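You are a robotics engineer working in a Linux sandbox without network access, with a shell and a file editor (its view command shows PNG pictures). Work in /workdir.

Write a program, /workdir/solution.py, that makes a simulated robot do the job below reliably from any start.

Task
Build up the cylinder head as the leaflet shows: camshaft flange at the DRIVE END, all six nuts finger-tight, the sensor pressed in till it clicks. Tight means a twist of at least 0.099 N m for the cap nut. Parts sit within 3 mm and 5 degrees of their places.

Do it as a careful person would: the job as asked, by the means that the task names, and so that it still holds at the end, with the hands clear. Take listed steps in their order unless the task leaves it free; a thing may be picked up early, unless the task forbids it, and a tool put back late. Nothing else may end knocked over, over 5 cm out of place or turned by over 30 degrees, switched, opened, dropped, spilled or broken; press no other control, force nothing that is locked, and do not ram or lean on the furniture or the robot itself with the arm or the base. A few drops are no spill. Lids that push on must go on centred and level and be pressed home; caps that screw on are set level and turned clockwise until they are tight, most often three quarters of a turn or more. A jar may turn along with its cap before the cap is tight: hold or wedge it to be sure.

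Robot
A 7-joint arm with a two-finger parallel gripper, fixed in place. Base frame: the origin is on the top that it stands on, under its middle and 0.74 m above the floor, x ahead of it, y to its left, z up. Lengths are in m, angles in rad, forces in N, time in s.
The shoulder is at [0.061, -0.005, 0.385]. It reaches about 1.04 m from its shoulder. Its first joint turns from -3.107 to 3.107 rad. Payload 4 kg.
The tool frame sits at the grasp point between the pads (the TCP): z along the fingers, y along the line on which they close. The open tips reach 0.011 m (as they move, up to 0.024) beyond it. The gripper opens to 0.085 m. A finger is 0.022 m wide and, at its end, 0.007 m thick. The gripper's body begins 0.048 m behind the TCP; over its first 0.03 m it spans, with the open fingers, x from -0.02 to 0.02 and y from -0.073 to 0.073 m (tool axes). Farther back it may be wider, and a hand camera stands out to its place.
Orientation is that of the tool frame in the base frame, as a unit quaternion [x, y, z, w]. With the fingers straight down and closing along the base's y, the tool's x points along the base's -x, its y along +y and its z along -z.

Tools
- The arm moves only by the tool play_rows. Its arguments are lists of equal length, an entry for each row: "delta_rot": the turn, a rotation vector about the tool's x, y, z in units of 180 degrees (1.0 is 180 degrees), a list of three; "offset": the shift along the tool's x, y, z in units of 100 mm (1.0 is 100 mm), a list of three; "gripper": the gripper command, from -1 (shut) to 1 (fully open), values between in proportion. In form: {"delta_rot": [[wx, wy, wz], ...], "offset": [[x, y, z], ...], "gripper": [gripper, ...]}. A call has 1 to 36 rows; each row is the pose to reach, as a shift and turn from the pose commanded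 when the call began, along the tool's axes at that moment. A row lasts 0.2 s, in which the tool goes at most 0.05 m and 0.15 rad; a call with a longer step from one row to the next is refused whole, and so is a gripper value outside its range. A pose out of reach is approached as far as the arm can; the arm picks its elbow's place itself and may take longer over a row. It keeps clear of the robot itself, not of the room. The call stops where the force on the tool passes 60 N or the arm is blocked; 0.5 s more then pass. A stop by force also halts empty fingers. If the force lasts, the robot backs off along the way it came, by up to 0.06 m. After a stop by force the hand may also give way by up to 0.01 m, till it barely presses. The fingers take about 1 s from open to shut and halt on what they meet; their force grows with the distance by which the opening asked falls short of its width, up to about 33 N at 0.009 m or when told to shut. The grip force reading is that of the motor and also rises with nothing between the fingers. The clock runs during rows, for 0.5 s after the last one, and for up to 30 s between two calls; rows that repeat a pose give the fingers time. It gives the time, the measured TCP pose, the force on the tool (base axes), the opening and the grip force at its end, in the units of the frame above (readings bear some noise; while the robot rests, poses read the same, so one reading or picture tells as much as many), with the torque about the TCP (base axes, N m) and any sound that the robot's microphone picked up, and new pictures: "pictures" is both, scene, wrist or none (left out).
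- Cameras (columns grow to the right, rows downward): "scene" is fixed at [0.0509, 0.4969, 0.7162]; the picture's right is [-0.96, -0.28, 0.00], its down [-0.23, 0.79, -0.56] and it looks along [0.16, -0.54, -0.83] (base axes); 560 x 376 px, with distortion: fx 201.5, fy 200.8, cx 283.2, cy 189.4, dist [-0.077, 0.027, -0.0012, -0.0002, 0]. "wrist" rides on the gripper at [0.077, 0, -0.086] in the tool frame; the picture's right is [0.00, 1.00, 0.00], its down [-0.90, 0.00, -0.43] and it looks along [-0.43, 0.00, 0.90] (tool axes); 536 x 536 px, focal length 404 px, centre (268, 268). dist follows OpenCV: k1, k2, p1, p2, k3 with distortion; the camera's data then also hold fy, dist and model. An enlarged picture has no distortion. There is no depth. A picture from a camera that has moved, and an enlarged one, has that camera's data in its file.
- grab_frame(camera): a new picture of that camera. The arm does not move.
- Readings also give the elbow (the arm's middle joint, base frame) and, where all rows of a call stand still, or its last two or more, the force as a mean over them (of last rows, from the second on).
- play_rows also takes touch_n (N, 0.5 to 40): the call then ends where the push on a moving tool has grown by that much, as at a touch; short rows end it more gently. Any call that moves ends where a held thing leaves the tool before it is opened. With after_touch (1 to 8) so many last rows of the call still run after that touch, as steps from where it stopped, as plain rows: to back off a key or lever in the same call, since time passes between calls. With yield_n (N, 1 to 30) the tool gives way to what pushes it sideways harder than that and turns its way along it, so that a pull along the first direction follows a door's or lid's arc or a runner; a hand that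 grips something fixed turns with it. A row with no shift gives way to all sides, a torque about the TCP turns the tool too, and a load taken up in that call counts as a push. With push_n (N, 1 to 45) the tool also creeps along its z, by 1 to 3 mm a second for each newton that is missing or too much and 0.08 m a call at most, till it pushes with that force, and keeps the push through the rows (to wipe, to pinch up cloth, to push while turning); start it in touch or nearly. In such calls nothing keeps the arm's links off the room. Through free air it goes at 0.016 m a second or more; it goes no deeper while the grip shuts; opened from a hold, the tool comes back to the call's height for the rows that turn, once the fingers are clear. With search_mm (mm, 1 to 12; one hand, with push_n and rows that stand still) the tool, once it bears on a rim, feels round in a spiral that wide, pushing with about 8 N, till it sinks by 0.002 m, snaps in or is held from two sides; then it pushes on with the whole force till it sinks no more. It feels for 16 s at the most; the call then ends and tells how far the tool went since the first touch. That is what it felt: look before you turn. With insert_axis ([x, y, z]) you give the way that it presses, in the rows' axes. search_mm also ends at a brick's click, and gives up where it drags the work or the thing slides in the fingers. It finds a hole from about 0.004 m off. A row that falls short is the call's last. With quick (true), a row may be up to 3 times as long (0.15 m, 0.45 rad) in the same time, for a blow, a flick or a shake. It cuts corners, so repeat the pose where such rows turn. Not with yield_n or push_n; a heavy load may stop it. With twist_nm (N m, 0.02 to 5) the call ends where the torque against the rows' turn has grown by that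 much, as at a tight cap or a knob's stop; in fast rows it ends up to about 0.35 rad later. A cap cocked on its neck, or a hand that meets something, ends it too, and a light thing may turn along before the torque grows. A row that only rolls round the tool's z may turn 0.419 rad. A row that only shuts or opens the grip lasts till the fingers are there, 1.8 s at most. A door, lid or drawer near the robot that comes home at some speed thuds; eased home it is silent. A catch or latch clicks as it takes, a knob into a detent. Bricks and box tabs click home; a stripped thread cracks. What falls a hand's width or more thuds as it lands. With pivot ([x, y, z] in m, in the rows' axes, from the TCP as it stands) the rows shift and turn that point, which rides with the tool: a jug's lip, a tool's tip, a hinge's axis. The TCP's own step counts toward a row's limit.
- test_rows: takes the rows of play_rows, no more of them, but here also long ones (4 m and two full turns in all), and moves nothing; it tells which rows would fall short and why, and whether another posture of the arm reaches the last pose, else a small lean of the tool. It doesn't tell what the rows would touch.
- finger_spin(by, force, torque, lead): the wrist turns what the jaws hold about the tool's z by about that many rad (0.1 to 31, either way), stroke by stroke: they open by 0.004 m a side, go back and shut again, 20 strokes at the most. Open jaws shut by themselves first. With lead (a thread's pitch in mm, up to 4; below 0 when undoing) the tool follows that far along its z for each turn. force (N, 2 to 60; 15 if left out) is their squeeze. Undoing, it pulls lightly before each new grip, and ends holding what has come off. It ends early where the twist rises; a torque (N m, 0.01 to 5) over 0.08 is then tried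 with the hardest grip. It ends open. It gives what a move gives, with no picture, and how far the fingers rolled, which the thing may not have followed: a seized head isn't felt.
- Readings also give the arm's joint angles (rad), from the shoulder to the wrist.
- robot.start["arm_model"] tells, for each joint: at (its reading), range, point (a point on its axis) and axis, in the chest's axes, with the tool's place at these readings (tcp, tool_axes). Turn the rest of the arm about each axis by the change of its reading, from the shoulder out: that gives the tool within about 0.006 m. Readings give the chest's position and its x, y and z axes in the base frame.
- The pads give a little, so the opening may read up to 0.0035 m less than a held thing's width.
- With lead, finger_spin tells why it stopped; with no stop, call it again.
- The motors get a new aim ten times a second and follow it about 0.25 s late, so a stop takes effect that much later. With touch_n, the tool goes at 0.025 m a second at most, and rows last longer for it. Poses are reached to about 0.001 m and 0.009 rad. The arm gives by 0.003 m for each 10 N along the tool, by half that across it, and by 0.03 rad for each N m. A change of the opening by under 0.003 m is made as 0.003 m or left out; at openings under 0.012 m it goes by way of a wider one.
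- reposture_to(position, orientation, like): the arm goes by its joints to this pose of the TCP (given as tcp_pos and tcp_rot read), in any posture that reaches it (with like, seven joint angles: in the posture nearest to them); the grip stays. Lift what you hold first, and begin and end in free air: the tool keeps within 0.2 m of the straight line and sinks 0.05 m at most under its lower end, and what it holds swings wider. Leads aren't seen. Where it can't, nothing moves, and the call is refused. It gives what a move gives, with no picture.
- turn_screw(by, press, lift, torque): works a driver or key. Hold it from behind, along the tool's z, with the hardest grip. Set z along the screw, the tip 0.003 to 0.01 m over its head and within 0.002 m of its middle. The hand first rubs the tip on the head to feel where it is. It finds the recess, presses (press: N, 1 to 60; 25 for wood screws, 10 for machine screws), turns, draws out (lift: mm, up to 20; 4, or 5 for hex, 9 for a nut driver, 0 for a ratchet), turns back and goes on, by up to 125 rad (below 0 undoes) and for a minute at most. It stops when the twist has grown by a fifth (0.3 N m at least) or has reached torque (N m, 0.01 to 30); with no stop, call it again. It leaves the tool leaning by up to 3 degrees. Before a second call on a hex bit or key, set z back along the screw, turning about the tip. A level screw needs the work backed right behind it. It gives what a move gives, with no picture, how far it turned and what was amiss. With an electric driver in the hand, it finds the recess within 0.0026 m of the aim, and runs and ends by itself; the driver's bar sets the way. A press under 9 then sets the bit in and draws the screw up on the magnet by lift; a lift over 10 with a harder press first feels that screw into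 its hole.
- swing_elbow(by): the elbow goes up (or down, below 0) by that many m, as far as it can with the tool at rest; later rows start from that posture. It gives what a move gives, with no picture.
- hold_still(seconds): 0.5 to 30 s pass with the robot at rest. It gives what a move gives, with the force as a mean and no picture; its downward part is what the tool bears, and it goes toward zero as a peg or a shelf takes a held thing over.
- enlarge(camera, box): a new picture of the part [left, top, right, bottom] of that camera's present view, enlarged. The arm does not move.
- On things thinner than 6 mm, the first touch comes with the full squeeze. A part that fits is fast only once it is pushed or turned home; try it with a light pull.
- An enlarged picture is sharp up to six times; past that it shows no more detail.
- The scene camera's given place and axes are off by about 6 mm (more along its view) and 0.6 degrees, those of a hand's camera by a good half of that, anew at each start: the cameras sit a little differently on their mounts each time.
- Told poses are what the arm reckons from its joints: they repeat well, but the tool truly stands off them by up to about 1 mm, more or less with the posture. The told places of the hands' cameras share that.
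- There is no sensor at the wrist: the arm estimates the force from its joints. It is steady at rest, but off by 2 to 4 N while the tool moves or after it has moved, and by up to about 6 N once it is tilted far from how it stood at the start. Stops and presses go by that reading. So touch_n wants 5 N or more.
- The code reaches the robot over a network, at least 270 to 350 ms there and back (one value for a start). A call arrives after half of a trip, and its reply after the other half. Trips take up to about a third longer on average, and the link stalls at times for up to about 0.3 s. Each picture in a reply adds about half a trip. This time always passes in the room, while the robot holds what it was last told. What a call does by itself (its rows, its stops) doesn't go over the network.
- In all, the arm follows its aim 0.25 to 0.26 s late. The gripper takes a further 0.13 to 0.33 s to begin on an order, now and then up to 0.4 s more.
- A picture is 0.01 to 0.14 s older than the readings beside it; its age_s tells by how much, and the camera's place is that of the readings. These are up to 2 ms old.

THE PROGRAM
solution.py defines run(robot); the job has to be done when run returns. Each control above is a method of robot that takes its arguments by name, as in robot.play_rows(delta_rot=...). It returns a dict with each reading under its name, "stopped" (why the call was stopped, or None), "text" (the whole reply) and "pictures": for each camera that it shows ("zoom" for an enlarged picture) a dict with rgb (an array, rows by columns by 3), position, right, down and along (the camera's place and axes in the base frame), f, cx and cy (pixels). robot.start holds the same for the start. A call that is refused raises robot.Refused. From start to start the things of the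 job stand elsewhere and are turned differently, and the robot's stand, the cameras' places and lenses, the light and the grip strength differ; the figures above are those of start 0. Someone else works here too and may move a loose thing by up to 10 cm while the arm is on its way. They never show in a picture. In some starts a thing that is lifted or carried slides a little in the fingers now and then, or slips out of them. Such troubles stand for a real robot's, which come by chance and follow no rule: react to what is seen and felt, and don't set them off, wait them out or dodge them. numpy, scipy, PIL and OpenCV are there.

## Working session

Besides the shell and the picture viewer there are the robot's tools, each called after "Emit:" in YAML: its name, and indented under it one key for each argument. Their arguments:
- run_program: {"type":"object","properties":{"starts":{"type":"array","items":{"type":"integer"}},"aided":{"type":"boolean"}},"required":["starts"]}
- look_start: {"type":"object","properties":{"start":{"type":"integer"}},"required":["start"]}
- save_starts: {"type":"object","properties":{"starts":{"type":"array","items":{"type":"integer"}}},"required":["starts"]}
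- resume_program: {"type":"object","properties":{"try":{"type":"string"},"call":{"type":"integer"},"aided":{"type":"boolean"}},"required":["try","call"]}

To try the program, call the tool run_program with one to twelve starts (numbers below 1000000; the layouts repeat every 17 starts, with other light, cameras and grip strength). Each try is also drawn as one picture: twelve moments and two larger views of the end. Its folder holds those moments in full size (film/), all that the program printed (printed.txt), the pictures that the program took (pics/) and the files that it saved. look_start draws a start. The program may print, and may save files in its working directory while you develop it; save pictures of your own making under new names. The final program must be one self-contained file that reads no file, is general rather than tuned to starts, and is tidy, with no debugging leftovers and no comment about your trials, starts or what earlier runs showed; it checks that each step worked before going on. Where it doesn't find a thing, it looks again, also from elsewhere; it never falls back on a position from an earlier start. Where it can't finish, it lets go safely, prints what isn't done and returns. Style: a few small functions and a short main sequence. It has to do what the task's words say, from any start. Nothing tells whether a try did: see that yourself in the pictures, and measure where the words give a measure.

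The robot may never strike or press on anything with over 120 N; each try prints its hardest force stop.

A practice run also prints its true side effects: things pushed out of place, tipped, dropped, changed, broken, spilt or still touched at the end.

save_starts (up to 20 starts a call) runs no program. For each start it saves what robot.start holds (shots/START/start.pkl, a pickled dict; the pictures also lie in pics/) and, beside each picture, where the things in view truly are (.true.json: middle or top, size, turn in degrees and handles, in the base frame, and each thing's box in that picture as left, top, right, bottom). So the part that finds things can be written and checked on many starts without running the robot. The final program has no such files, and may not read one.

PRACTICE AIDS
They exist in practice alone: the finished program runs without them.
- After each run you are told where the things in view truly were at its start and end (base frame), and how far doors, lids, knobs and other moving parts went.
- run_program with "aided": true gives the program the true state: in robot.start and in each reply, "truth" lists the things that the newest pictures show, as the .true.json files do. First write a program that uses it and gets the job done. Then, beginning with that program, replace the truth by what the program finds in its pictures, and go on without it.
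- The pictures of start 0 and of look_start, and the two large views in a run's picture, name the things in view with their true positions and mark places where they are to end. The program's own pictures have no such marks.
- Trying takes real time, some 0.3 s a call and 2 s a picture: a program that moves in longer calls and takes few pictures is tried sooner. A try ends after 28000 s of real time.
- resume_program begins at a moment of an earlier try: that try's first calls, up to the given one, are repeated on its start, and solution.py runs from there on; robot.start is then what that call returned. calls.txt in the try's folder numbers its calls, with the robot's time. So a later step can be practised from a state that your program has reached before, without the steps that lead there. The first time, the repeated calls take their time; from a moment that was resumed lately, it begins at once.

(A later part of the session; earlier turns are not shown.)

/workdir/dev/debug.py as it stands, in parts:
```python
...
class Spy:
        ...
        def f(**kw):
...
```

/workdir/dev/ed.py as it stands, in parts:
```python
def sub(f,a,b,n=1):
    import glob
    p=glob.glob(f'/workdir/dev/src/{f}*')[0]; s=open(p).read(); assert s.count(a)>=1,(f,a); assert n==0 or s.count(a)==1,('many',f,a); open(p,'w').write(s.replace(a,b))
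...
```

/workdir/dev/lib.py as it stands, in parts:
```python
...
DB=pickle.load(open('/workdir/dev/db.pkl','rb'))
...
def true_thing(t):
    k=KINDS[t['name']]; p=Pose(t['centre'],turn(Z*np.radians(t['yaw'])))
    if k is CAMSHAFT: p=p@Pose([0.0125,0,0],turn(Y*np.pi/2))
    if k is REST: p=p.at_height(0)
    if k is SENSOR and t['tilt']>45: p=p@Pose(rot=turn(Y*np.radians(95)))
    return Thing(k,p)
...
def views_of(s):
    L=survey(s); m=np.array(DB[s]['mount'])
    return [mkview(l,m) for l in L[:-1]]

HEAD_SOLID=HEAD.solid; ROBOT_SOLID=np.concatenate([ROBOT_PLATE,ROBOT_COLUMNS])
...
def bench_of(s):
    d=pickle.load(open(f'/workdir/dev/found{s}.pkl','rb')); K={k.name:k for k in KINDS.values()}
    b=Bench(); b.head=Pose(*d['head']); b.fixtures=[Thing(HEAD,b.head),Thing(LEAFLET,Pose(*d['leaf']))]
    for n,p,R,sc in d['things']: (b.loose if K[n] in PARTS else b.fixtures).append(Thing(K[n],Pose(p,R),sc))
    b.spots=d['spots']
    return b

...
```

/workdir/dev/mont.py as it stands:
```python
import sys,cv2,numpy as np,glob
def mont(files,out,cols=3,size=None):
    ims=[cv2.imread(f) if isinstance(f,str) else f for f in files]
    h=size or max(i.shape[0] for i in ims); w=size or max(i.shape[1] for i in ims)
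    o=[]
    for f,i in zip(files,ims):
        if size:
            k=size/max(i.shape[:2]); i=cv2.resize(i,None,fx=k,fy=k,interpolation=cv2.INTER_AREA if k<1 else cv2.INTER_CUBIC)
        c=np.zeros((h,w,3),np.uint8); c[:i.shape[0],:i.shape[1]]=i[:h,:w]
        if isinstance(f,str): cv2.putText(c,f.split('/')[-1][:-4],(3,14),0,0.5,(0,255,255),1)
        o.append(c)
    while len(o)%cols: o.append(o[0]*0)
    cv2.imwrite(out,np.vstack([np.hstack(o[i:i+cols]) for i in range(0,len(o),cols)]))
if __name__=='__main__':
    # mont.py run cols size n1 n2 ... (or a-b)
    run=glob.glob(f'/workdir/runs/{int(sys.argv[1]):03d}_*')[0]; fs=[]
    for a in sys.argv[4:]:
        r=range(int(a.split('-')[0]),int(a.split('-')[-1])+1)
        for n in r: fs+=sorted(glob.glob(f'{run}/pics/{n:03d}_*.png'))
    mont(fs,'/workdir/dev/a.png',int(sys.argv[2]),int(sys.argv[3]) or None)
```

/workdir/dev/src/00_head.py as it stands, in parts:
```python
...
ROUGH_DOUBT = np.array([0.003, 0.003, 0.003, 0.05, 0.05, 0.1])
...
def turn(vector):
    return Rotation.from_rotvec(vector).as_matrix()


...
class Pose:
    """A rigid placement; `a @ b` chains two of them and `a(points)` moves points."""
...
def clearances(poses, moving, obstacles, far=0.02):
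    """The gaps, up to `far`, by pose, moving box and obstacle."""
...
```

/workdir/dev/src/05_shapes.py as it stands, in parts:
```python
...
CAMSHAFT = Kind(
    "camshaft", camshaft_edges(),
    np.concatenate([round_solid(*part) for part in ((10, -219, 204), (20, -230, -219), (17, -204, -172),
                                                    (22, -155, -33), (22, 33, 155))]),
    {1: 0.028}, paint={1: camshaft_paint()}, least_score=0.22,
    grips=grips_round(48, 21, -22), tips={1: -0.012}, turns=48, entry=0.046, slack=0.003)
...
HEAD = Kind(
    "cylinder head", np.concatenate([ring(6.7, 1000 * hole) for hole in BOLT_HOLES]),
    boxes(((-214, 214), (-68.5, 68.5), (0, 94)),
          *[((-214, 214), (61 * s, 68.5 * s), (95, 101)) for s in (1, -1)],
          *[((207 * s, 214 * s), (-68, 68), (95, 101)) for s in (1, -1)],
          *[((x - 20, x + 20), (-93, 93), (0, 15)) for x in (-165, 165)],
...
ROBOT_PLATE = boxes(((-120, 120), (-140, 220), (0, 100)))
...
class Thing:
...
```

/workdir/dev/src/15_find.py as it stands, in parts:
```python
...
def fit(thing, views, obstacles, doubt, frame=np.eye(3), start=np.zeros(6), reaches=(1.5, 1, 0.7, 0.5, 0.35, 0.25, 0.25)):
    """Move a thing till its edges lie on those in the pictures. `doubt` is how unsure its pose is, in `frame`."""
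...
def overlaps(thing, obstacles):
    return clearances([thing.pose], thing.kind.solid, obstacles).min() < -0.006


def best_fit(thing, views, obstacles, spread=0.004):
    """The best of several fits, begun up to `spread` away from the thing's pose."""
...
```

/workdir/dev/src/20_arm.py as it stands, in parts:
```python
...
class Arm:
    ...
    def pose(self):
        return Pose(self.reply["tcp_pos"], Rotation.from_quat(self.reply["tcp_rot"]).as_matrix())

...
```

```bash
cd /workdir; cat dev/src/30_bench.py dev/src/40_plan.py
```

```text
# ---------------------------------------------------------------- the bench and its survey

PARTS = {CAMSHAFT: 1, CAP: 3, TAPPET: 8, NUT: 6, SENSOR: 1}
SURVEY_SPOTS = ((-0.3, 0.17), (-0.5, 0.05), (-0.33, -0.13), (-0.1, -0.17), (0.13, -0.17), (0.4, -0.1), (0.42, 0.13), (0.1, 0.16))


class Bench:
    """What is known about the things on the bench."""

    def __init__(self):
        self.head, self.fixtures, self.loose, self.fitted, self.spots = Pose(), [], [], [], []
        self.mishaps = 0

    def whim(self):
        """A random cost that makes plans vary the more, the oftener they have failed."""
        return RANDOM.random() * (0.5 + 1.5 * self.mishaps)

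    def obstacles(self, *but):
        things = [thing for thing in self.fixtures + self.loose + self.fitted if thing not in but]
        return np.concatenate([solids(things), ROBOT_PLATE])

    def area(self, middle, half_x, half_y, z=0.0015):
        return np.vstack([[*middle[:2], z], (self.head.rot * [half_x, half_y, 0.001]).T])

    def whole(self):
        return self.area(self.head([0, 0.035, 0]), 0.6, 0.27)

    def missing(self, kind):
        return PARTS[kind] - sum(thing.kind is kind for thing in self.loose + self.fitted)


def route(arm, bench, end):
    """Points on a way to `end` that keeps beside the head, where a dropped part is easily taken again."""
    start, end = bench.head.inverse()([arm.aim.pos, end]) * [1, 1, 0]
    ways = [[start, end]] + [[start, *corner, [end[0], y, 0], end] for y in (-0.12, 0.12)
                             for corner in ([], [[0.27 * np.sign(start[0]), y, 0]])]
    ways = [np.vstack([np.linspace(a, b, int(np.linalg.norm(b - a) / 0.02) + 1, endpoint=False)
                       for a, b in zip(way, way[1:])]) for way in map(np.array, ways)]

    def cost(points):
        over_head = (np.abs(points[:, :2]) < [0.23, 0.085]).all(axis=1)
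        at_robot = np.linalg.norm((bench.head(points) - arm.shoulder)[:, :2], axis=1) < 0.27
        return (1 + 5 * over_head + 6 * at_robot).sum()

    return bench.head(min(ways, key=cost))[1:]


def low_path(arm, bench, goal, load, step):
    """Rows over to the goal, no higher than the things on the way ask."""
    moving, obstacles = hand_boxes(arm.width), np.concatenate([bench.obstacles(), LOW_CLUTTER])
    if load is None:
        path = arm.arc(goal)
    else:
        path, moving = arm.arc(goal, route(arm, bench, goal.pos), step), np.concatenate([moving, load])
        path[1:-1] = [pose.at_height(0) for pose in path[1:-1]]
    levels, needed = np.arange(0.4, 0.04, -0.01), []
    for pose in path:
        free = clearances([pose.at_height(z) for z in levels], moving, obstacles).min(axis=(1, 2)) > 0.014
        needed.append(max(pose.pos[2], levels[max(np.argmin(np.r_[free, False]) - 1, 0)]))
    return through([arm.aim, *[pose.at_height(max(needed[max(i - 1, 0):i + 2])) for i, pose in enumerate(path)], goal], step)


def travel(arm, bench, goal, load=None, step=0.047):
    """Go to the goal, a second time from a plain posture if need be; `load` is the bulk of what the hand holds."""
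    for first in (True, False):
        stop = arm.play(low_path(arm, bench, goal, load, step))
        if not stop:
            arm.raise_elbow()
        if first and (stop == "out of reach" or not stop and arm.wrist_flipped):
            arm.unwind()
        elif stop:
            raise Mishap(stop)
        else:
            return


def view_from_above(arm, bench, spot, distance):
    """A picture with `spot` in its middle, from as nearly straight above as the arm can."""
    bearing, roll_now = heading(spot - arm.shoulder), arm.polar(arm.aim)[5]
    options = [(camera_on(spot, distance, bearing + roll, lean), 4 * abs(lean - CAMERA_PITCH) + 0.5 * abs(roll - roll_now))
               for roll in np.arange(-2.8, 2.81, 0.4) for lean in (CAMERA_PITCH, 0.22, 0, -0.2)]
    costs = pose_costs(arm, [pose for pose, _ in options], hand_boxes(0.085), bench.obstacles()) + [c for _, c in options]
    if np.isinf(costs.min()):
        return []
    arm.opening = 0.085
    travel(arm, bench, options[costs.argmin()][0])
    return [arm.look()]


def find_head(arm, bench):
    """Look round till the head shows; then fix its pose and the camera's mount from all sides."""
    side, views = np.sign(arm.reply["joint angles"][6]), []

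    def look_down(bearing, radius, height, roll):
        arm.move(*arm.arc(arm.from_polar([bearing, radius, height, 0, 0, side * roll])))
        arm.raise_elbow()
        views.append(arm.look())
        return match_bolt_holes(views)

    arm.raise_elbow()
    fan = itertools.product((0.42, 0.3, 0.55), (0.3, -0.3, 0.8, -0.8, 1.2, -1.3))
    head = next(filter(None, (look_down(bearing, radius, 0.36, 0.6) for radius, bearing in fan)), None)
    if head is None:
        raise Failed("the cylinder head is nowhere to be seen")
    bearing, radius = arm.polar(head)[:2]
    for roll in (2.2, 0.75, -0.75, -2.2):
        head = look_down(bearing, radius, 0.3, roll)
    head, arm.mount = calibrate(views, head)
    bench.head = sensor_end_forward(views, head)
    return views


def survey(arm, bench):
    """Find the head, what stands round it, and the parts."""
    views = find_head(arm, bench)
    for x, y in SURVEY_SPOTS:
        views += view_from_above(arm, bench, bench.head([x, y, 0]), 0.42)
    bench.head, arm.mount = calibrate(views, bench.head)
    bench.fixtures = [Thing(HEAD, bench.head)]
    bench.fixtures += guesses(LEAFLET, 0, views, bench.area(bench.head([0, 0.285, 0]), 0.6, 0.165), bench.obstacles(), 1)
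    bench.fixtures += find(STAND, views, bench.whole(), bench.obstacles())
    rest = find(REST, views, bench.whole(), bench.obstacles())
    for kind in PARTS:
        bench.loose += recognise(bench, kind, views, bench.whole(), [1 if kind in (CAMSHAFT, SENSOR) else 0])
    bench.fixtures += rest
    bench.loose.sort(key=lambda thing: -clearances([thing.pose], thing.kind.solid, bench.obstacles(thing), 0.05).min())
    bench.spots = flat_spots(bench, views)


def flat_spots(bench, views):
    """Places on the bench round which no edge shows, such as that of a mat."""
    field, corner = mosaic(views, bench.area(bench.head([0, -0.04, 0]), 0.52, 0.13, 0), 0, bench.obstacles(), edge_field)
    edges = cv2.dilate(np.linalg.norm(cv2.blur(field, (7, 7)), axis=2), np.ones((41, 41)))[::15, ::15, None]
    return corner(np.argwhere(edges < np.quantile(edges, 0.4))[:, [1, 0, 2]] * 15 * MAP_PIXEL)


def recognise(bench, kind, views, area, ways):
    """The parts of a kind that are not yet accounted for and show in these pictures."""
    if kind is SENSOR:
        for stand in [thing for thing in bench.fixtures if thing.kind is STAND]:
            sensor = best_fit(Thing(SENSOR, stand.pose.raised(0.016)), views, bench.obstacles(), 0)
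            if sensor.score > 0.4:
                return [sensor]
    rests = [thing for thing in bench.fixtures if thing.kind is REST and kind is CAMSHAFT]
    return find(kind, views, area, bench.obstacles(*rests), bench.missing(kind), ways)


def search(arm, bench, kind, last=None):
    """Look for a missing part: round the place where it was last known, else over the whole bench."""
    if last:
        near, size, distance = last.pose.pos * [1, 1, 0], *((0.35, 0.42) if kind is CAMSHAFT else (0.18, 0.34))
        away = np.sign(bench.head.inverse()(near)[1]) * bench.head.rot[:, 1]
        spots, area = near + [0.08 * bench.head.rot[:, 0], -0.08 * bench.head.rot[:, 0], 0.06 * away], bench.area(near, size, size)
    else:
        spots, area, distance = bench.head([[x, y, 0] for x, y in SURVEY_SPOTS]), bench.whole(), 0.42
    views = [view for spot in spots for view in view_from_above(arm, bench, spot, distance)]
    areas = [area] if kind is CAMSHAFT else [area, bench.area(bench.head.pos, 0.205, 0.06, DECK_Z)]
    found = [thing for area in areas for thing in recognise(bench, kind, views, area, [0, 1] if kind is TAPPET else kind.heights)]
    if last and last.pose.pos[2] > DECK_Z - 0.01:
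        found.append(best_fit(last, views, bench.obstacles()))
    for thing in sorted(found, key=lambda thing: -thing.score):
        if bench.missing(kind) and thing.score > thing.least_score and not overlaps(thing, solids(bench.loose)):
            bench.loose.insert(0, thing)


# ---------------------------------------------------------------- planning a pick and place

@dataclass
class Move:
    """A way to take a thing and put it somewhere."""
    cost: float
    hold: Pose          # the tool's pose in the thing's frame
    width: float
    opening: float = 0.085
    exact: bool = True  # whether the thing will sit squarely between the pads
    goal: Pose = None   # the thing's pose at the end
    final: bool = False  # whether that is its seat


def pose_costs(arm, poses, moving, obstacles, least_gap=-0.001):
    """How awkward and cramped each tool pose is; infinite where it can't be."""
    costs = np.array([max(arm.strain(pose), arm.strain(pose.raised(HOVER))) for pose in poses])
    obstacles = np.concatenate([obstacles, ROBOT_COLUMNS, BENCH_TOP])
    for chunk in np.array_split(np.flatnonzero(np.isfinite(costs)), len(poses) // 100 + 1):
        if len(chunk):
            gaps = clearances([poses[i] for i in chunk], moving, obstacles, 0.008).min(axis=1)
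            costs[chunk] += np.where(gaps < least_gap, np.inf, ((0.008 - gaps) / 0.003) ** 2).sum(axis=1)
    return costs


def loose_grips(thing):
    """Grips from all round, for just moving a thing that lies too cramped for a proper one."""
    corners = thing.kind.edges[:, 0]
    axes = [thing.pose.rot.T @ level(yaw) for yaw in np.arange(24) * np.pi / 12]
    return ([(axis, 0.002 * np.ceil(np.ptp(corners @ axis) / 0.002), np.zeros(3), 20) for axis in axes]
            + [(*grip[:3], grip[3] + 12) for grip in thing.kind.grips])


def holds(thing, grips):
    """All ways to lay the fingers on a thing with these grips, as it lies."""
    kind, pose, upward = thing.kind, thing.pose, thing.upward
    leans = np.radians([0, 8, -8, 15, -15, 22, -22, 30, -30, 45, -45, 60, -60])
    asides = (0, 0.005, -0.005) if grips is kind.grips else (0, 0.005, -0.005, 0.009, -0.009)
    for axis, width, point, cost in grips:
        across = pose.rot @ axis
        if abs(across[2]) > 0.55 or width > 0.078:
            continue
        down = unit(across * (across @ upward) - upward)
        upright = np.c_[np.cross(across, down), across, down]
        for lean, aside in [(0, 0)] if kind is CAMSHAFT else itertools.product(leans, asides):
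            rot = upright @ turn(Y * lean)
            corner = [-0.011 * np.clip(lean / (np.pi / 4), -1, 1), 0, tip_reach(width)]
            tool = Pose(pose(point) + upright @ [aside, 0, -kind.tips[thing.quarters]] - rot @ corner, rot)
            if abs(aside) < 0.007 or (abs(lean) < 0.6 and aside * lean <= 0):
                yield Move(cost + 8 * (abs(lean) + abs(across[2])) + 1000 * abs(aside), pose.inverse() @ tool, width,
                           exact=grips is kind.grips)


def picks(arm, bench, thing, grips):
    """The holds that can be reached, cheapest first, with a few for each lean."""
    found, obstacles, options = [], bench.obstacles(thing), list(holds(thing, grips))
    for width in {move.width for move in options}:
        moves = [move for move in options if move.width == width]
        for spare, penalty in ((0.016, 0), (0.008, 4)):
            opening = min(width + spare, 0.085)
            hand = np.concatenate([hand_boxes(opening), hand_boxes(width)[0:4:2]])
            costs = pose_costs(arm, [thing.pose @ move.hold for move in moves], hand, obstacles)
            found += [replace(move, cost=move.cost + cost + penalty + bench.whim(), opening=opening)
                      for move, cost in zip(moves, costs) if np.isfinite(cost)]
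    seen = Counter()
    for move in sorted(found, key=lambda move: move.cost):
        key = (move.width, *np.round((thing.pose @ move.hold).rot[2], 1))
        seen[key] += 1
        if seen[key] <= 2:
            yield move


def best_move(arm, bench, thing, options, goals, lift):
    """The cheapest pair of a hold and a goal; the hand must have room with the thing `lift` above the goal."""
    best, obstacles = Move(np.inf, Pose(), 0), bench.obstacles(thing)
    for move in options:
        usable = [goal for goal in goals if goal.rot[2] @ move.hold.rot[:, 2] < -0.45 and abs(goal.rot[2] @ move.hold.rot[:, 1]) < 0.55]
        if move.cost < best.cost and usable:
            tools = [goal.raised(lift) @ move.hold for goal in usable]
            costs = move.cost + pose_costs(arm, tools, hand_boxes(move.width + 0.008), obstacles)
            costs += [6 * angle_between(tool.rot[:, 2], -Z) + bench.whim() for tool in tools]
            if costs.min() < best.cost:
                best = replace(move, cost=costs.min(), goal=usable[costs.argmin()])
    return best


def free_spots(arm, bench, thing):
    """Places between the parts where there is room to put a thing down and take it again."""
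    probe = boxes(((-20, 20), (-20, 20), (10, 30)))
    room = clearances([Pose(spot) for spot in bench.spots], probe, bench.obstacles(thing), 0.08).min(axis=(1, 2))
    bearings, radii = np.array([arm.polar(Pose(spot, pointing_down(0)))[:2] for spot in bench.spots]).T
    costs = (-4 * room + (np.abs(radii - 0.5) - 0.08).clip(0) + 0.5 * (np.abs(bearings) - 0.8).clip(0)
             + 0.4 * np.linalg.norm(bench.spots - thing.pose.pos, axis=1) + [0.06 * bench.whim() for _ in room])
    return bench.spots[np.argsort(costs)[:2]]


def onward(arm, bench, thing, seat, spots):
    """The best move of a thing into its seat or, if it is tipped, a quarter turn nearer upright; None if it is too awkward."""
    kind, options = thing.kind, list(picks(arm, bench, thing, thing.kind.grips))
    if thing.quarters == min(kind.heights):
        seats = [seat @ spun(2 * np.pi * i / kind.turns) for i in range(kind.turns)]
        move = replace(best_move(arm, bench, thing, options, seats, kind.slack / 2), final=True)
        return move if move.goal and move.cost < options[0].cost + 60 else None
    goals = [Pose(spot) @ spun(yaw) @ kind.resting(thing.quarters - 1) @ spun(half)
             for spot in spots for yaw in np.arange(12) * np.pi / 6 for half in (0, np.pi)]
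    move = best_move(arm, bench, thing, options, goals, 0.008)
    return move if move.cost < 45 else None


def plan(arm, bench, thing, seat):
    """How to move a thing next: onward if that can be, else to a spot from which it can go on."""
    spots = free_spots(arm, bench, thing)
    move = onward(arm, bench, thing, seat, spots)
    if move:
        return move
    options = list(picks(arm, bench, thing, thing.kind.grips))
    if thing.kind is not CAMSHAFT and not (options and options[0].cost < 20):
        options += picks(arm, bench, thing, loose_grips(thing))
    shifts = shift_moves(arm, bench, thing, options, spots)
    for move in shifts[:8]:
        with supposed(thing, move.goal):
            if onward(arm, bench, thing, seat, spots):
                return move
    return shifts[0] if shifts else shove_move(arm, bench, thing)


@contextmanager
def supposed(thing, pose):
    real, thing.pose = thing.pose, pose
    yield
    thing.pose = real


def shift_moves(arm, bench, thing, options, spots):
    """Ways to put a thing on one of the spots with the same side up, cheapest first."""
    resting = Pose(Z * thing.kind.heights[thing.quarters], shortest_turn(thing.upward, Z) @ thing.pose.rot)
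    moves = [best_move(arm, bench, thing, options, [Pose(spot) @ spun(yaw) @ resting for spot in spots], 0.008)
             for yaw in np.arange(12) * np.pi / 6]
    return sorted([move for move in moves if move.goal], key=lambda move: move.cost)


def shove_goals(arm, bench, thing):
    """For each way along the bench, the nearest place to which a thing can slide and where it can be taken."""
    obstacles = bench.obstacles(thing)
    least = min(clearances([thing.pose], thing.kind.solid, obstacles).min(), 0) - 0.001
    for way in level(heading(bench.head.rot[:, 0])) @ np.array([turn(Z * i * np.pi / 4) for i in range(8)]):
        for goal in [thing.pose.shifted(way * distance) for distance in np.arange(0.03, 0.2, 0.025)]:
            if clearances([goal], thing.kind.solid, obstacles).min() < least:
                break
            with supposed(thing, goal):
                pick = next(picks(arm, bench, thing, thing.kind.grips), None)
            if pick and pick.cost < 30:
                yield goal
                break


def best_shove(arm, bench, thing, goal):
    """How to set the shut fingertips behind a thing to push it to `goal`, by a random search that narrows down."""
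    corners, way = thing.pose(thing.kind.edges[:, 0]), goal.pos - thing.pose.pos
    axes = turn(Z * heading(way))
    rear = Pose(thing.pose.pos + unit(way) * ((corners - thing.pose.pos) @ unit(way)).min(), axes).at_height(corners[:, 2].min())
    low, high = np.array([[-0.03, -0.009, 0.004, -0.8, -0.8, -4], [-0.008, 0.009, 0.55 * np.ptp(corners[:, 2]), 0.8, 0.8, 4]])

    def tool(x):
        rot = turn([x[3], x[4], 0]) @ pointing_down(x[5])
        return rear @ Pose(x[:3] + Z * (np.abs(rot[2, :2]) @ [0.011, 0.0075]) - tip_reach(0) * rot[:, 2], rot)

    def costs(samples, least_gap):
        tools = [tool(x) for x in samples]
        return (samples[:, 2] * 500 + np.abs(samples[:, [1, 3, 4]]) @ [500, 6, 6] + sum(
            pose_costs(arm, [pose.shifted(share * way) for pose in tools], hand_boxes(0), obstacles, least_gap)
            for share, obstacles in ((0, bench.obstacles()), (0.5, bench.obstacles(thing)), (1, bench.obstacles(thing)))))

    samples = RANDOM.uniform(low, high, (600, 6))
    for spread in (0.1, 0.06, 0.04, 0.02, 0.01):
        best = samples[np.argsort(costs(samples, -1))[:10]]
        samples = np.vstack([best, (np.repeat(best, 20, 0) + RANDOM.normal(0, spread, (200, 6)) * (high - low)).clip(low, high)])
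    final = costs(samples, -0.007)
    return Move(final.min() + 100 * np.linalg.norm(way), thing.pose.inverse() @ tool(samples[final.argmin()]), 0, 0, goal=goal)


def shove_move(arm, bench, thing):
    """The best way to push a thing that the fingers can't get round to a place where they can."""
    moves = [best_shove(arm, bench, thing, goal) for goal in shove_goals(arm, bench, thing)]
    if not any(np.isfinite(move.cost) for move in moves):
        raise Lost(f"there is no room to take the {thing.kind.name}", thing)
    return min(moves, key=lambda move: move.cost)
```

```bash
cd /workdir; cat dev/src/50_handle.py dev/src/55_finish.py dev/src/60_job.py; cat dev/lib.py dev/ed.py dev/build.sh dev/skip.py dev/sum.sh dev/c.sh; cat dev/t.py dev/tp.py
```

```text
# ---------------------------------------------------------------- handling parts

def look_at(arm, bench, thing):
    """The thing as it shows now, near where it is thought to be."""
    views, obstacles = [arm.look()], bench.obstacles(thing)
    seen = [best_fit(thing, views, obstacles, 0.007 if thing.kind is CAMSHAFT else 0.004)]
    if thing.kind is not CAMSHAFT:
        floor = thing.pose.pos[2] - thing.kind.heights[thing.quarters]
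        seen += find(thing.kind, views, bench.area(thing.pose.pos, 0.05, 0.05, floor), obstacles, 1, [thing.quarters])
    best = max(seen, key=lambda other: other.score - 4 * np.linalg.norm(other.pose.pos - thing.pose.pos))
    print(" look", thing.kind.name, [round(t.score, 2) for t in seen], (difference(thing.pose, best.pose) * 1000).round())
    if best.score < best.least_score:
        raise Lost(f"the {thing.kind.name} is not where it was", thing)
    if best.kind is TAPPET and wrong_side_up(best, views[0], obstacles):
        return best.pose @ Pose(rot=turn(Y * np.pi))
    if best.kind.yaw_span == 0:
        return Pose(best.pose.pos, shortest_turn(thing.pose.rot[:, 2], best.pose.rot[:, 2]) @ thing.pose.rot)
    return best.pose


def approach(arm, bench, thing, seat):
    """Bring the open hand over a thing, looking and planning anew till the plan fits what is seen."""
    for _ in range(4):
        move = plan(arm, bench, thing, seat)
        print(" plan", thing.kind.name, f"q{thing.quarters} c{move.cost:.0f} w{move.width * 1000:.0f}", move.exact, move.final)
        arm.opening = move.opening
        planned = thing.pose @ move.hold
        travel(arm, bench, planned.raised(HOVER))
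        thing.pose = look_at(arm, bench, thing)
        tool = thing.pose @ move.hold
        room = pose_costs(arm, [planned, tool], hand_boxes(move.opening), bench.obstacles(thing))
        if row_length(planned, tool, 0.006) < 1 and room[1] < room[0] + 10:
            return move
    raise Mishap(f"the {thing.kind.name} shows differently at each look")


def grasp(arm, thing, move):
    """Close the fingers on a thing; on the camshaft they slide off its middle journal into the gap beside it."""
    along = thing.pose.rot[:, 2] * (thing.kind is CAMSHAFT)
    tool = (thing.pose @ move.hold).shifted(0.005 * along)
    arm.move(tool.raised(HOVER - 0.015))
    if arm.feel(tool, 8) and arm.pose.pos[2] > tool.pos[2] + 0.002:
        raise Lost(f"the fingers met something above the {thing.kind.name}", thing)
    arm.grip(0)
    for slide in (0.007, 0.003, 0.003, 0.003):
        if thing.kind is CAMSHAFT and 0.023 < arm.width < 0.028:
            arm.grip(0.029)
            arm.move(arm.aim.shifted(-slide * along))
            arm.grip(0)
    if not -(0.0036 if move.exact else 0.3 * move.width) < arm.width - move.width < 0.002:
        let_go(arm, thing.kind, move.opening)
        raise Lost(f"the fingers did not close well on the {thing.kind.name}", thing)
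    move.width = min(move.width, arm.width + 0.001)


def shove(arm, thing, move):
    """Push a thing along the bench with the shut fingertips."""
    arm.feel(thing.pose @ move.hold, 8)
    end = (move.goal @ move.hold).shifted(0.012 * unit(move.goal.pos - thing.pose.pos))
    arm.feel(end.at_height(arm.aim.pos[2]), 12)
    thing.pose = move.goal.shifted((arm.aim.pos - end.pos) * [1, 1, 0])
    arm.move(arm.aim.raised(HOVER))


def carry(arm, bench, kind, move, goal):
    """Take the held thing to `goal`."""
    travel(arm, bench, goal @ move.hold, move.hold.inverse().carry(kind.solid), 0.025 if kind is CAMSHAFT else 0.047)
    if not holding(arm, move):
        raise Mishap(f"the {kind.name} has left the fingers")


def holding(arm, move):
    return arm.width > move.width - 0.005 and "left the tool" not in arm.reply["text"]


def correct_hold(arm, bench, kind, move, view):
    """See how the held thing really sits between the pads, for it may have slid."""
    tool = arm.pose
    for shifts, slides, pitches in (([0], (0, 3, 6), [0]), ((-6, -3, 0, 3, 6), (-3, 0, 3, 6), (-0.2, 0, 0.2))):
        starts = [np.r_[x / 1000 * X - slide / 1000 * tool.rot[2], pitch * Y]
                  for x, slide, pitch in itertools.product(shifts, slides, pitches)]
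        seen = max((fit(Thing(kind, tool @ move.hold.inverse()), [view], bench.obstacles(), HELD_DOUBT, tool.rot, start)
                    for start in starts), key=lambda thing: thing.score)
        print(" held", kind.name, round(seen.score, 2), (difference(move.hold.inverse(), tool.inverse() @ seen.pose) * 1000).round(1))
        if seen.score > kind.least_score + 0.08:
            break
    if seen.score < kind.least_score:
        raise Mishap(f"the {kind.name} sits badly in the fingers")
    move.hold = seen.pose.inverse() @ tool


def let_go(arm, kind, opening):
    """Open the fingers, on the camshaft till they are clear of its lobes, and rise."""
    arm.grip(0.06 if kind is CAMSHAFT else min(opening, 0.085))
    arm.move(arm.aim.raised(HOVER))


def set_aside(arm, bench, kind, move):
    """Put the held thing down on the bench."""
    carry(arm, bench, kind, move, move.goal.raised(0.025))
    arm.feel((move.goal @ move.hold).raised(-0.004))
    bench.loose.insert(0, Thing(kind, arm.pose @ move.hold.inverse()))


def head_shift(bench, view):
    """How the head's pose, as this picture has it, differs from that of the survey."""
    return fit(Thing(HEAD, bench.head), [view], bench.obstacles(), HEAD_DOUBT).pose @ bench.head.inverse()


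def insert(arm, bench, kind, move):
    """Lower the held thing into its seat, feeling for the way in if need be."""
    carry(arm, bench, kind, move, move.goal.raised(kind.entry + 0.02))
    for attempt in range(3):
        view = arm.look()
        correct_hold(arm, bench, kind, move, view)
        tool = head_shift(bench, view) @ move.goal @ move.hold
        arm.move(tool.raised(kind.entry + 0.008))
        arm.feel(tool.raised(-0.003))
        if arm.pose.pos[2] > tool.pos[2] + kind.slack:
            arm.push(10, search_mm=4)
        print(" left", round(1000 * (arm.pose.pos[2] - tool.pos[2]), 1))
        if arm.pose.pos[2] < tool.pos[2] + kind.slack:
            return
        arm.move(arm.aim.at_height(tool.pos[2] + kind.entry + 0.02))
    raise Mishap(f"the {kind.name} does not go in")


def inspect(arm, bench, kind, seat, most=0.0018):
    """The seat as seen and the part's height above it. A part that sits askew or higher than `most` is loose again."""
    view, obstacles = arm.look(), bench.obstacles()
    seat = head_shift(bench, view) @ seat
    seen = max((fit(Thing(kind, seat.raised(height) @ spun(yaw)), [view], obstacles, SEATED_DOUBT)
                for height in np.arange(0, most, 0.0025) for yaw in {0, kind.yaw_span / 3, -kind.yaw_span / 3}),
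               key=lambda thing: thing.score)
    askew, height = best_fit(seen, [view], obstacles), seen.pose.pos[2] - seat.pos[2]
    print(" seated", kind.name, round(seen.score, 2), round(height * 1000, 1), round(askew.score, 2), (difference(seen.pose, askew.pose) * 1000).round(1))
    if seen.score > 0.75 * max(seen.least_score, askew.score) and height < most:
        return seat, height
    if askew.score < askew.least_score:
        raise Lost(f"the {kind.name} is not in its place", seen)
    bench.loose.insert(0, askew)
    raise Mishap(f"the {kind.name} is not home")


# ---------------------------------------------------------------- nuts and sensor

def turning_range(arm, bench, stud, hold):
    """How far the hand can turn clockwise about a stud from this hold."""
    poses = [stud @ spun(-i * np.pi / 12) @ hold for i in range(25)]
    free = np.isfinite(pose_costs(arm, poses, hand_boxes(0.022), bench.obstacles()))
    return max(np.argmin(np.r_[free, False]) - 1, 0) * np.pi / 12


def stroke(arm, stud, angle, sink=0.0, **options):
    """Turn the hand clockwise about a stud, following its thread; tells whether something stopped it."""
    count = int(np.ceil(abs(angle) / (0.18 if arm.aim.rot[2, 2] < -0.9999 else 0.14)))
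    rows = [(stud @ spun(-angle * share) @ stud.inverse() @ arm.aim).raised(-(angle * LEAD + sink) * share)
            for share in np.arange(1, count + 1) / count]
    return arm.play(rows, **options)


def catch_thread(arm, bench, seat):
    """Give a nut that has just been set on its stud a first turn."""
    stroke(arm, seat, np.clip(turning_range(arm, bench, seat, seat.inverse() @ arm.aim), 0.1, 2.0), 0.0005)


def spanner_hold(arm, bench, stud):
    """The hold on a nut that allows the longest strokes, upright if that can be, and their length."""
    options = []
    for lean, yaw in itertools.product((0, 0.15, -0.15, 0.25, -0.25, 0.35, -0.35), np.arange(12) * np.pi / 6):
        rot = stud.rot.T @ pointing_down(yaw, lean)
        hold = Pose((0.011 * abs(lean) - 0.002) * Z - rot[:, 2] * tip_reach(0.013), rot)
        sweep = min((turning_range(arm, bench, stud, hold) - 0.1) // (np.pi / 3), 4) * np.pi / 3
        middle = arm.strain(stud @ spun(-sweep / 2) @ hold)
        options.append((sweep * (1 if lean else 3) - abs(lean) - 0.1 * middle, hold, sweep))
    return max(options, key=lambda option: option[0])[1:]


def run_nut_down(arm, bench, stud):
    """Screw a nut down stroke by stroke; tells whether it got so tight that it forced the pads apart."""
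    hold, sweep = spanner_hold(arm, bench, stud)
    start, widths, tight = stud @ hold, [0.013], False
    arm.opening = 0.022
    travel(arm, bench, start.raised(0.03))
    for _ in range(int(60 / max(sweep, 1))):
        arm.move(start)
        arm.grip(0)
        widths.append(arm.width)
        if stroke(arm, stud, sweep, 0.0006, twist_nm=0.25):
            stroke(arm, stud, 0.12)
            tight = 0.0004 < arm.width - min(widths) < 0.0013
        print(" torque", arm.reply["wrist_torque"], widths[-1], arm.width)
        arm.grip(0.022)
        if tight:
            break
        stroke(arm, stud, 0.3 - (heading(start.rot[:, 1]) - heading(arm.aim.rot[:, 1]) + 0.3) % (2 * np.pi) - 0.001)
    arm.move(arm.aim.raised(HOVER))
    return tight


def screw_down(arm, bench, seat):
    stud, _ = inspect(arm, bench, NUT, seat, 0.0101)
    for _ in range(3):
        tight = run_nut_down(arm, bench, stud)
        stud, height = inspect(arm, bench, NUT, seat, 0.0101)
        if tight and height < 0.0015:
            return
    raise Failed("a nut does not get tight")


def press(arm, bench, spot, extra):
    """Press on a spot with the shut fingertips, with 45 N and then by `extra` metres more."""
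    tools = [Pose(spot - rot[:, 2] * tip_reach(0), rot) for lean in (0, 0.15, -0.15, 0.3, -0.3)
             for rot in [pointing_down(yaw, lean) for yaw in np.arange(12) * np.pi / 6]]
    costs = pose_costs(arm, [tool.raised(0.012) for tool in tools], hand_boxes(0), bench.obstacles())
    tool = tools[np.argmin(costs + [30 * angle_between(tool.rot[:, 2], -Z) for tool in tools])]
    arm.grip(0)
    travel(arm, bench, tool.raised(0.025))
    arm.feel(tool.raised(-0.003))
    arm.push(45, 6)
    if extra:
        arm.play([arm.aim.raised(-extra)])
    arm.move(tool.raised(HOVER))
    arm.grip(0.06)


def press_home(arm, bench, seat):
    bore, _ = inspect(arm, bench, SENSOR, seat, 0.0076)
    for extra in (0, 0.002, 0.003):
        press(arm, bench, bore([0, 0, 0.023]), extra)
        bore, height = inspect(arm, bench, SENSOR, seat, 0.0076)
        if arm.clicked and height < 0.0018:
            return
    raise Failed("the sensor does not click home")


# ---------------------------------------------------------------- the job

def next_part(arm, bench, kind):
    for _ in range(3):
        for thing in bench.loose:
            if thing.kind is kind:
                return thing
        search(arm, bench, kind)
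    raise Failed(f"no {kind.name} is to be seen")


def move_part(arm, bench, kind, seat):
    """Take a part and leave it in its seat, or on the bench if it needs a new grip; tells whether it is in the seat."""
    thing = next_part(arm, bench, kind)
    move = approach(arm, bench, thing, seat.raised(0.008) if kind is NUT else seat)
    if move.width == 0:
        shove(arm, thing, move)
        return False
    grasp(arm, thing, move)
    bench.loose.remove(thing)
    arm.clicked = False
    try:
        (insert if move.final else set_aside)(arm, bench, kind, move)
        if move.final and kind is NUT:
            catch_thread(arm, bench, seat)
    except Mishap as mishap:
        thing.pose = arm.pose @ move.hold.inverse()
        if holding(arm, move):
            print(f"{mishap}; putting it down")
            put_away(arm, bench, thing, move)
            move.final = False
        elif np.linalg.norm((thing.pose.pos - seat.pos)[:2]) > 0.015 or not move.final:
            raise Lost(f"the {kind.name} slipped out of the fingers", thing)
    let_go(arm, kind, move.width + 0.01)
    return move.final


def put_away(arm, bench, thing, move):
    """Put a held thing back on the bench; failing that, set it down where it is."""
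    for aside in shift_moves(arm, bench, thing, [move], free_spots(arm, bench, thing))[:2]:
        with suppress(Mishap):
            if holding(arm, move):
                return set_aside(arm, bench, thing.kind, aside)
    if holding(arm, move):
        arm.feel(arm.aim.at_height(0))
    thing.pose = arm.pose @ move.hold.inverse()
    let_go(arm, thing.kind, move.width + 0.01)
    raise Lost(f"the {thing.kind.name} was let go on the way", thing)


def fit_part(arm, bench, kind, seat):
    """Bring a part of this kind into the seat and fasten it, mending what goes wrong on the way."""
    lost, bench.mishaps = None, 0
    for _ in range(16):
        try:
            if lost:
                search(arm, bench, kind, lost)
                lost = None
            if move_part(arm, bench, kind, seat):
                if kind is NUT:
                    screw_down(arm, bench, seat)
                elif kind is SENSOR:
                    press_home(arm, bench, seat)
                else:
                    inspect(arm, bench, kind, seat)
                bench.fitted.append(Thing(kind, seat))
                return
        except Mishap as mishap:
            print(f"{mishap}; trying again")
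            bench.mishaps += 1
            lost = mishap.thing if isinstance(mishap, Lost) else lost
            bench.loose = [thing for thing in bench.loose if thing is not lost]
            arm.play(straight(arm.aim, arm.aim.raised(HOVER)))
            arm.raise_elbow()
    raise Failed(f"the {kind.name} would not go into its place")


def steps():
    """The parts and their seats in the head's frame, in the leaflet's order."""
    yield from [(TAPPET, Pose([x, 0, DECK_Z - 0.003])) for x in BORES_X]
    yield CAMSHAFT, Pose([0, 0, SADDLE_Z], turn(Y * np.pi / 2))
    yield from [(CAP, Pose([x, 0, SADDLE_Z + 0.011])) for x in SADDLES_X]
    yield from [(NUT, Pose([x, y, NUT_TIGHT_Z])) for x in SADDLES_X for y in (-STUD_Y, STUD_Y)]
    yield SENSOR, Pose([*SENSOR_BORE, DECK_Z + 0.007])


def run(robot):
    arm, bench = Arm(robot), Bench()
    try:
        survey(arm, bench)
        for kind, seat in steps():
            fit_part(arm, bench, kind, bench.head @ seat)
    except (Failed, Mishap) as reason:
        left = Counter(kind.name for kind, _ in list(steps())[len(bench.fitted):])
        print(f"Stopped: {reason}. Not fitted: {dict(left)}")
    arm.play(straight(arm.aim, arm.aim.at_height(max(arm.aim.pos[2], 0.3))))
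import glob,pickle,json,sys
exec(''.join(open(f).read() for f in sorted(glob.glob('/workdir/dev/src/*.py'))))
np.set_printoptions(precision=4,suppress=True,linewidth=170)
sys.path.insert(0,'/workdir/dev')
from mont import mont
def rundir(n,s=None): return glob.glob(f'/workdir/runs/{n:03d}_start{s if s is not None else "*"}')[0]
def load(n,s=None):
    d=rundir(n,s); L=pickle.load(open(d+'/log.pkl','rb'))
    for i,l in enumerate(L):
        if 'pic' in l and 'rgb' not in l['pic']: l['pic']['rgb']=cv2.imread(f'{d}/p{i}.jpg')[...,::-1].copy()
    return L
def mkview(l,mount=None):
    m=mount if mount is not None else l.get('mount'); m=np.zeros(6) if m is None else m
    return View(l['pic'],Pose(l['p'],l['R']),l['width'],m)
class Fake:
    def __init__(s,st): s.start=st
def fakearm(s=0): return Arm(Fake(pickle.load(open(f'/workdir/shots/{s}/start.pkl','rb'))))
SURVEY=survey
def survey(s): return load({1:10,0:11}.get(s,12 if s<10 else 13),s)
def truths(L):
    T=[]
    for l in [dict(truth=L[-1]['start'].get('truth'))]+L[:-1]:
        t=l.get('truth')
        if not t: continue
        if isinstance(t,dict): t=sum(t.values(),[]) if all(isinstance(v,list) for v in t.values()) else t
        for e in t:
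            m=e['centre']
            if not any(q['name']==e['name'] and np.linalg.norm(np.array(q['centre'])-m)<0.008 for q in T): T.append(e)
    return T
def ortho(v,frame,ur,vr,res,grid=0.01,axes=(0,1),gamma=0.7):
    u=np.arange(ur[0],ur[1],res); w=np.arange(vr[1],vr[0],-res)
    P=np.zeros((len(w),len(u),3)); P[...,axes[0]]=u[None]; P[...,axes[1]]=w[:,None]
    im=v.sample(v.rgb.astype(np.float32),v.project(frame(P)))[...,::-1]
    im=(255*(np.clip(im,0,255)/255.)**gamma).astype(np.uint8).copy()
    if grid:
        o=im.copy()
        for g in np.arange(np.ceil(ur[0]/grid),ur[1]/grid):
            x=int(round((g*grid-ur[0])/res)); cv2.line(o,(x,0),(x,9999),(0,255,0),1); cv2.putText(im,str(int(round(g*grid*1000))),(x+1,10),0,0.4,(0,0,255),1)
        for g in np.arange(np.ceil(vr[0]/grid),vr[1]/grid):
            y=int(round((vr[1]-g*grid)/res)); cv2.line(o,(0,y),(9999,y),(0,255,0),1); cv2.putText(im,str(int(round(g*grid*1000))),(1,y-1),0,0.4,(0,0,255),1)
        im=cv2.addWeighted(im,0.8,o,0.2,0)
    return im
DB=pickle.load(open('/workdir/dev/db.pkl','rb'))

KINDS={'bucket tappet':TAPPET,'bearing cap':CAP,'cap nut':NUT,'camshaft sensor':SENSOR,'camshaft':CAMSHAFT,'camshaft rest':REST,'sensor stand':STAND}
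def true_thing(t):
    k=KINDS[t['name']]; p=Pose(t['centre'],turn(Z*np.radians(t['yaw'])))
    if k is CAMSHAFT: p=p@Pose([0.0125,0,0],turn(Y*np.pi/2))
    if k is REST: p=p.at_height(0)
    if k is SENSOR and t['tilt']>45: p=p@Pose(rot=turn(Y*np.radians(95)))
    return Thing(k,p)
def overlay(v,things,box=None,scale=1,obst=None):
    im=(255*(v.rgb[...,::-1]/255.)**0.7).astype(np.uint8); im=cv2.resize(im,None,fx=scale,fy=scale,interpolation=cv2.INTER_CUBIC)
    for t in things:
        e=visible_edges(v,t.pose.carry(t.kind.edges),np.zeros((0,4,3)) if obst is None else obst)
        for p in v.project(e[:,0]): cv2.circle(im,tuple(np.round(((p+0.5)*scale-0.5)*8).astype(int).tolist()),10,(0,0,255),-1,cv2.LINE_AA,3)
    return im
def views_of(s):
    L=survey(s); m=np.array(DB[s]['mount'])
    return [mkview(l,m) for l in L[:-1]]

HEAD_SOLID=HEAD.solid; ROBOT_SOLID=np.concatenate([ROBOT_PLATE,ROBOT_COLUMNS])
COUNT={CAMSHAFT:1,REST:1,STAND:1,CAP:3,TAPPET:8,NUT:6,SENSOR:1}
def bench_of(s):
    d=pickle.load(open(f'/workdir/dev/found{s}.pkl','rb')); K={k.name:k for k in KINDS.values()}
    b=Bench(); b.head=Pose(*d['head']); b.fixtures=[Thing(HEAD,b.head),Thing(LEAFLET,Pose(*d['leaf']))]
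    for n,p,R,sc in d['things']: (b.loose if K[n] in PARTS else b.fixtures).append(Thing(K[n],Pose(p,R),sc))
    b.spots=d['spots']
    return b

ALLK={k.name:k for k in (TAPPET,CAMSHAFT,CAP,NUT,SENSOR,REST,STAND,LEAFLET,HEAD)}
def bench_at(l):
    d=l['state']; b=Bench(); b.head=Pose(*d['head'])
    for k in ('fixtures','loose','fitted'): setattr(b,k,[Thing(ALLK[n],Pose(p,R),sc) for n,p,R,sc in d[k]])
    b.spots=b.head(np.array([[x,y,0] for x in np.arange(-0.55,0.55,0.04) for y in np.arange(-0.18,0.18,0.04)]))
    return b
def sub(f,a,b,n=1):
    import glob
    p=glob.glob(f'/workdir/dev/src/{f}*')[0]; s=open(p).read(); assert s.count(a)>=1,(f,a); assert n==0 or s.count(a)==1,('many',f,a); open(p,'w').write(s.replace(a,b))
def fn(f,name,text):
    """replace a top-level function (or append it)"""
    import glob,re
    p=glob.glob(f'/workdir/dev/src/{f}*')[0]; s=open(p).read()
    m=re.search(r'^def '+name+r'\(.*?(?=^\S|\Z)',s,re.S|re.M)
    t=text.strip('\n')+'\n\n\n' if text.strip() else ''
    if m:
        m=re.search(r'^def '+name+r'\(.*?(?=^(?:def |class |@|# --|[A-Z_]+ =)|\Z)',s,re.S|re.M); s=s[:m.start()]+t+s[m.end():]
    else: s=s.rstrip('\n')+'\n\n\n'+t
    open(p,'w').write(s)
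#!/bin/bash
cd /workdir; cat dev/src/*.py > solution.py
if [ -n "$1" ]; then cat dev/debug.py "$@" dev/quiet.py >> solution.py; fi
python3 -m py_compile solution.py && wc -l solution.py
_steps=steps
def steps():
    S=list(_steps())
    return [S[i] for i in (4,8,9,10,11,12,15,18)]
#!/bin/bash
# dev/sum.sh run : mishaps per start
for d in /workdir/runs/$(printf %03d $((10#$1)))_start*; do echo "== ${d##*start} $(grep -o ' t[0-9]* H' $d/out.txt | tail -1) unwinds $(grep -c reposture $d/out.txt) maxelbow $(grep -o ' e-\?[0-9]* j' $d/out.txt | tr -d 'ej -' | sort -n | tail -1)"; grep -nv '^ ' $d/out.txt | cut -c1-${W:-130} | head -${N:-12}; done
#!/bin/bash
# dev/c.sh run_start pattern before after [nth]
r=${1%%_*}; f=/workdir/runs/$(printf %03d $((10#$r)))_start${1##*_}/out.txt
n=$(grep -n "$2" $f | sed -n "${5:-1}p" | cut -d: -f1); a=$((n-$3)); [ $a -lt 1 ] && a=1
sed -n "$a,$((n+$4))p" $f | sed 's/; the commanded pose[^|]*//; s/mean force: \[[^]]*\]//; s/the force on the tool changed by as much as was asked/TOUCH/; s/np.float64//g; s/ j\[[^]]*\]//; s/out of reach, approached as far as the arm can/OOR/' | cut -c1-${W:-140}
exec(open('/workdir/dev/lib.py').read())
import time
cv2.setNumThreads(1)
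for s in map(int,sys.argv[1:]):
    V=views_of(s); b=Bench(); b.head=sensor_end_forward(V,Pose(*DB[s]['head'])); t0=time.time()
    find_head=lambda a,b:V; view_from_above=lambda *a:[]
    arm=fakearm(s); survey_=eval('''None''')
    SURVEY(arm,b)
    print(s,[b.missing(k) for k in PARTS],[t.kind.name for t in b.fixtures[1:]],f'{time.time()-t0:.0f}s',flush=True)
    leaf=b.fixtures[1].pose
    pickle.dump(dict(head=(b.head.pos,b.head.rot),leaf=(leaf.pos,leaf.rot),spots=b.spots,things=[(t.kind.name,t.pose.pos,t.pose.rot,t.score) for t in b.loose+b.fixtures[2:]]),open(f'dev/found{s}.pkl','wb'))
exec(open('/workdir/dev/lib.py').read())
import time
cv2.setNumThreads(1)
def tilt(p): return round(np.degrees(angle_between(p.rot[:,2],-Z)))
for s in map(int,sys.argv[1:]):
    b=bench_of(s); arm=fakearm(s); t0=time.time(); o=f'{s}:'
    for kind,seat in steps():
        seat=b.head@seat
        if not any(t.kind is kind for t in b.loose): o+=' MISSING'; continue
        th=next_part(arm,b,kind); o+=' '+kind.name[:3]
        try:
            for i in range(5):
                m=plan(arm,b,th,seat.raised(0.008) if kind is NUT else seat)
                gap=clearances([th.pose@m.hold],hand_boxes(m.opening),b.obstacles(th)).min()
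                o+=f"({tilt(th.pose@m.hold)}>{tilt(m.goal@m.hold)} c{m.cost:.0f}"+(f" g{gap*1000:.0f}" if gap<0.006 else '')+(f" w{m.width*1000:.0f}" if kind in (CAP,SENSOR) else '')+(f" shove {(b.head.rot.T@(m.goal.pos-th.pose.pos)*1000).round()}" if m.width==0 else '')+")"
                if m.final: break
                th.pose=m.goal
        except Mishap as e: o+=f' !!{e}'
        b.loose.remove(th); b.fitted.append(Thing(kind,seat))
    print(o,f'{time.time()-t0:.0f}s',flush=True)
```

```bash
cd /workdir; export OMP_NUM_THREADS=1 OPENBLAS_NUM_THREADS=1; cat > /tmp/e.py <<'E'
exec(open('/workdir/dev/ed.py').read())
sub('15','return clearances([thing.pose], thing.kind.solid, obstacles).min() < -0.006','return clearances([thing.pose], thing.kind.solid, obstacles).min(initial=0) < -0.006')
E
python3 /tmp/e.py; cat dev/debug.py; cat > /tmp/cf.py <<'E'
exec(open('/workdir/dev/lib.py').read())
cv2.setNumThreads(1)
for s in range(17):
    V=views_of(s); b=bench_of(s); c=[t for t in b.loose if t.kind is CAMSHAFT][0]
    ob=np.concatenate([HEAD_SOLID if 0 else Thing(HEAD,b.head).solid, ROBOT_PLATE])
    T=[true_thing(t) for t in DB[s]['things'] if t['name']=='camshaft'] if 'things' in DB[s] else []
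    a=best_fit(c,V,ob,0.006); f=best_fit(Thing(CAMSHAFT,c.pose@Pose(rot=turn(X*np.pi))),V,ob,0.006)
    # asymmetric edges only
    e=CAMSHAFT.edges; K=replace(CAMSHAFT,edges=e[np.abs(e[:,0,2])>0.165])
    sa=fit(Thing(K,a.pose),V,ob,ROUGH_DOUBT/10,reaches=(0.7,0.5)).score; sf=fit(Thing(K,f.pose),V,ob,ROUGH_DOUBT/10,reaches=(0.7,0.5)).score
    print(s,round(a.score,2),round(f.score,2),'ends',round(sa,2),round(sf,2),[round(a.pose.rot[:,2]@t.pose.rot[:,2],2) for t in T],flush=True)
print(DB[0].keys())
E
python3 /tmp/cf.py
```

```text
# ---- development only
import pickle, time, sys
LOG=[]; SEEN={}
cv2.setNumThreads(1)
np.set_printoptions(precision=4,suppress=True,linewidth=170)
_Arm,_Bench=Arm,Bench
class Arm(_Arm):
    def __init__(s,robot): _Arm.__init__(s,robot); SEEN['arm']=s
class Bench(_Bench):
    def __init__(s): _Bench.__init__(s); SEEN['bench']=s
def dump_things(L): return [(t.kind.name,t.pose.pos,t.pose.rot,t.score) for t in L]
def state():
    b=SEEN.get('bench')
    return None if b is None else dict(head=(b.head.pos,b.head.rot),fixtures=dump_things(b.fixtures),loose=dump_things(b.loose),fitted=dump_things(b.fitted))
class Spy:
    def __init__(s,robot): s.r=robot; s.start=robot.start; s.Refused=robot.Refused; s.last=robot.start; s.n=0; s.t0=time.time()
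    def __getattr__(s,name):
        def f(**kw):
            s.n+=1
            r=getattr(s.r,name)(**kw)
            fr=sys._getframe(1); st=[]
            while fr and len(st)<6: st.append(fr.f_code.co_name); fr=fr.f_back
            st=[n for n in st if n not in('play','call','look','<listcomp>','<genexpr>')]
            if name in('grab_frame','enlarge'):
                pic=dict(list(r['pictures'].values())[0]); rgb=pic.pop('rgb')
                cv2.imwrite(f'p{len(LOG)}.jpg',rgb[...,::-1],[cv2.IMWRITE_JPEG_QUALITY,97,cv2.IMWRITE_JPEG_SAMPLING_FACTOR,cv2.IMWRITE_JPEG_SAMPLING_FACTOR_444])
                LOG.append(dict(tag=f'c{s.n} '+st[0],pic=pic,p=np.array(s.last['tcp_pos']),R=Rotation.from_quat(s.last['tcp_rot']).as_matrix(),width=s.last['width'],truth=r.get('truth'),mount=SEEN['arm'].mount.copy(),call=s.n,state=state()))
                print(f'  [{s.n}] pic {len(LOG)-1} {st[0]}')
                if len(LOG)%10==0: pickle.dump(LOG,open('log.pkl','wb'))
            elif name!='test_rows':
                s.last=r
                known=('clock','tcp_','wrist_','width','grip_force','joint angles','elbow','joints allow','chest')
                extra=[l for l in r['text'].split('\n') if not l.startswith(known)]
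                o=' '.join(f'{k}={v}' for k,v in kw.items() if k not in('delta_rot','offset','gripper','position','orientation','like','insert_axis'))
                if name=='play_rows': o+=f" n{len(kw['gripper'])}"
                else: o=name+' '+str(np.round(r['joint angles'],1).tolist())
                h=SEEN['bench'].head; R=Rotation.from_quat(r['tcp_rot']).as_matrix()
                e='H'+str((h.inverse()(r['tcp_pos'])*1000).round(1).tolist()).replace(' ','')
                print(f"  [{s.n}] {st[0]}<{st[1]} {o} t{r['clock']:.0f} {e} L{np.degrees(np.arccos(min(1,-R[2,2]))):.0f} F{np.round(r['wrist_force']).astype(int).tolist()} w{r['width']*1000:.1f} e{100*unit(np.cross(Z,SEEN['arm'].wrist(Pose(r['tcp_pos'],R))))@(r['elbow']-SEEN['arm'].shoulder):.0f} j{np.round(r['joint angles'][4:],1).tolist()}".replace(', ',','),' | '.join(extra))
            return r
        return f
0 0.43 0.38 ends 0.41 0.22 []
1 0.31 0.29 ends 0.26 0.15 []
2 0.41 0.37 ends 0.4 0.23 []
3 0.39 0.34 ends 0.34 0.19 []
4 0.32 0.31 ends 0.33 0.2 []
5 0.38 0.33 ends 0.38 0.21 []
6 0.42 0.37 ends 0.39 0.21 []
7 0.42 0.38 ends 0.4 0.2 []
8 0.36 0.32 ends 0.3 0.18 []
9 0.42 0.4 ends 0.38 0.25 []
10 0.41 0.39 ends 0.38 0.26 []
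11 0.28 0.26 ends 0.24 0.16 []
12 0.39 0.36 ends 0.37 0.23 []
13 0.38 0.36 ends 0.39 0.23 []
14 0.28 0.27 ends 0.24 0.21 []
15 0.41 0.37 ends 0.39 0.2 []
16 0.42 0.39 ends 0.4 0.22 []
dict_keys(['T', 'head', 'mount'])
```

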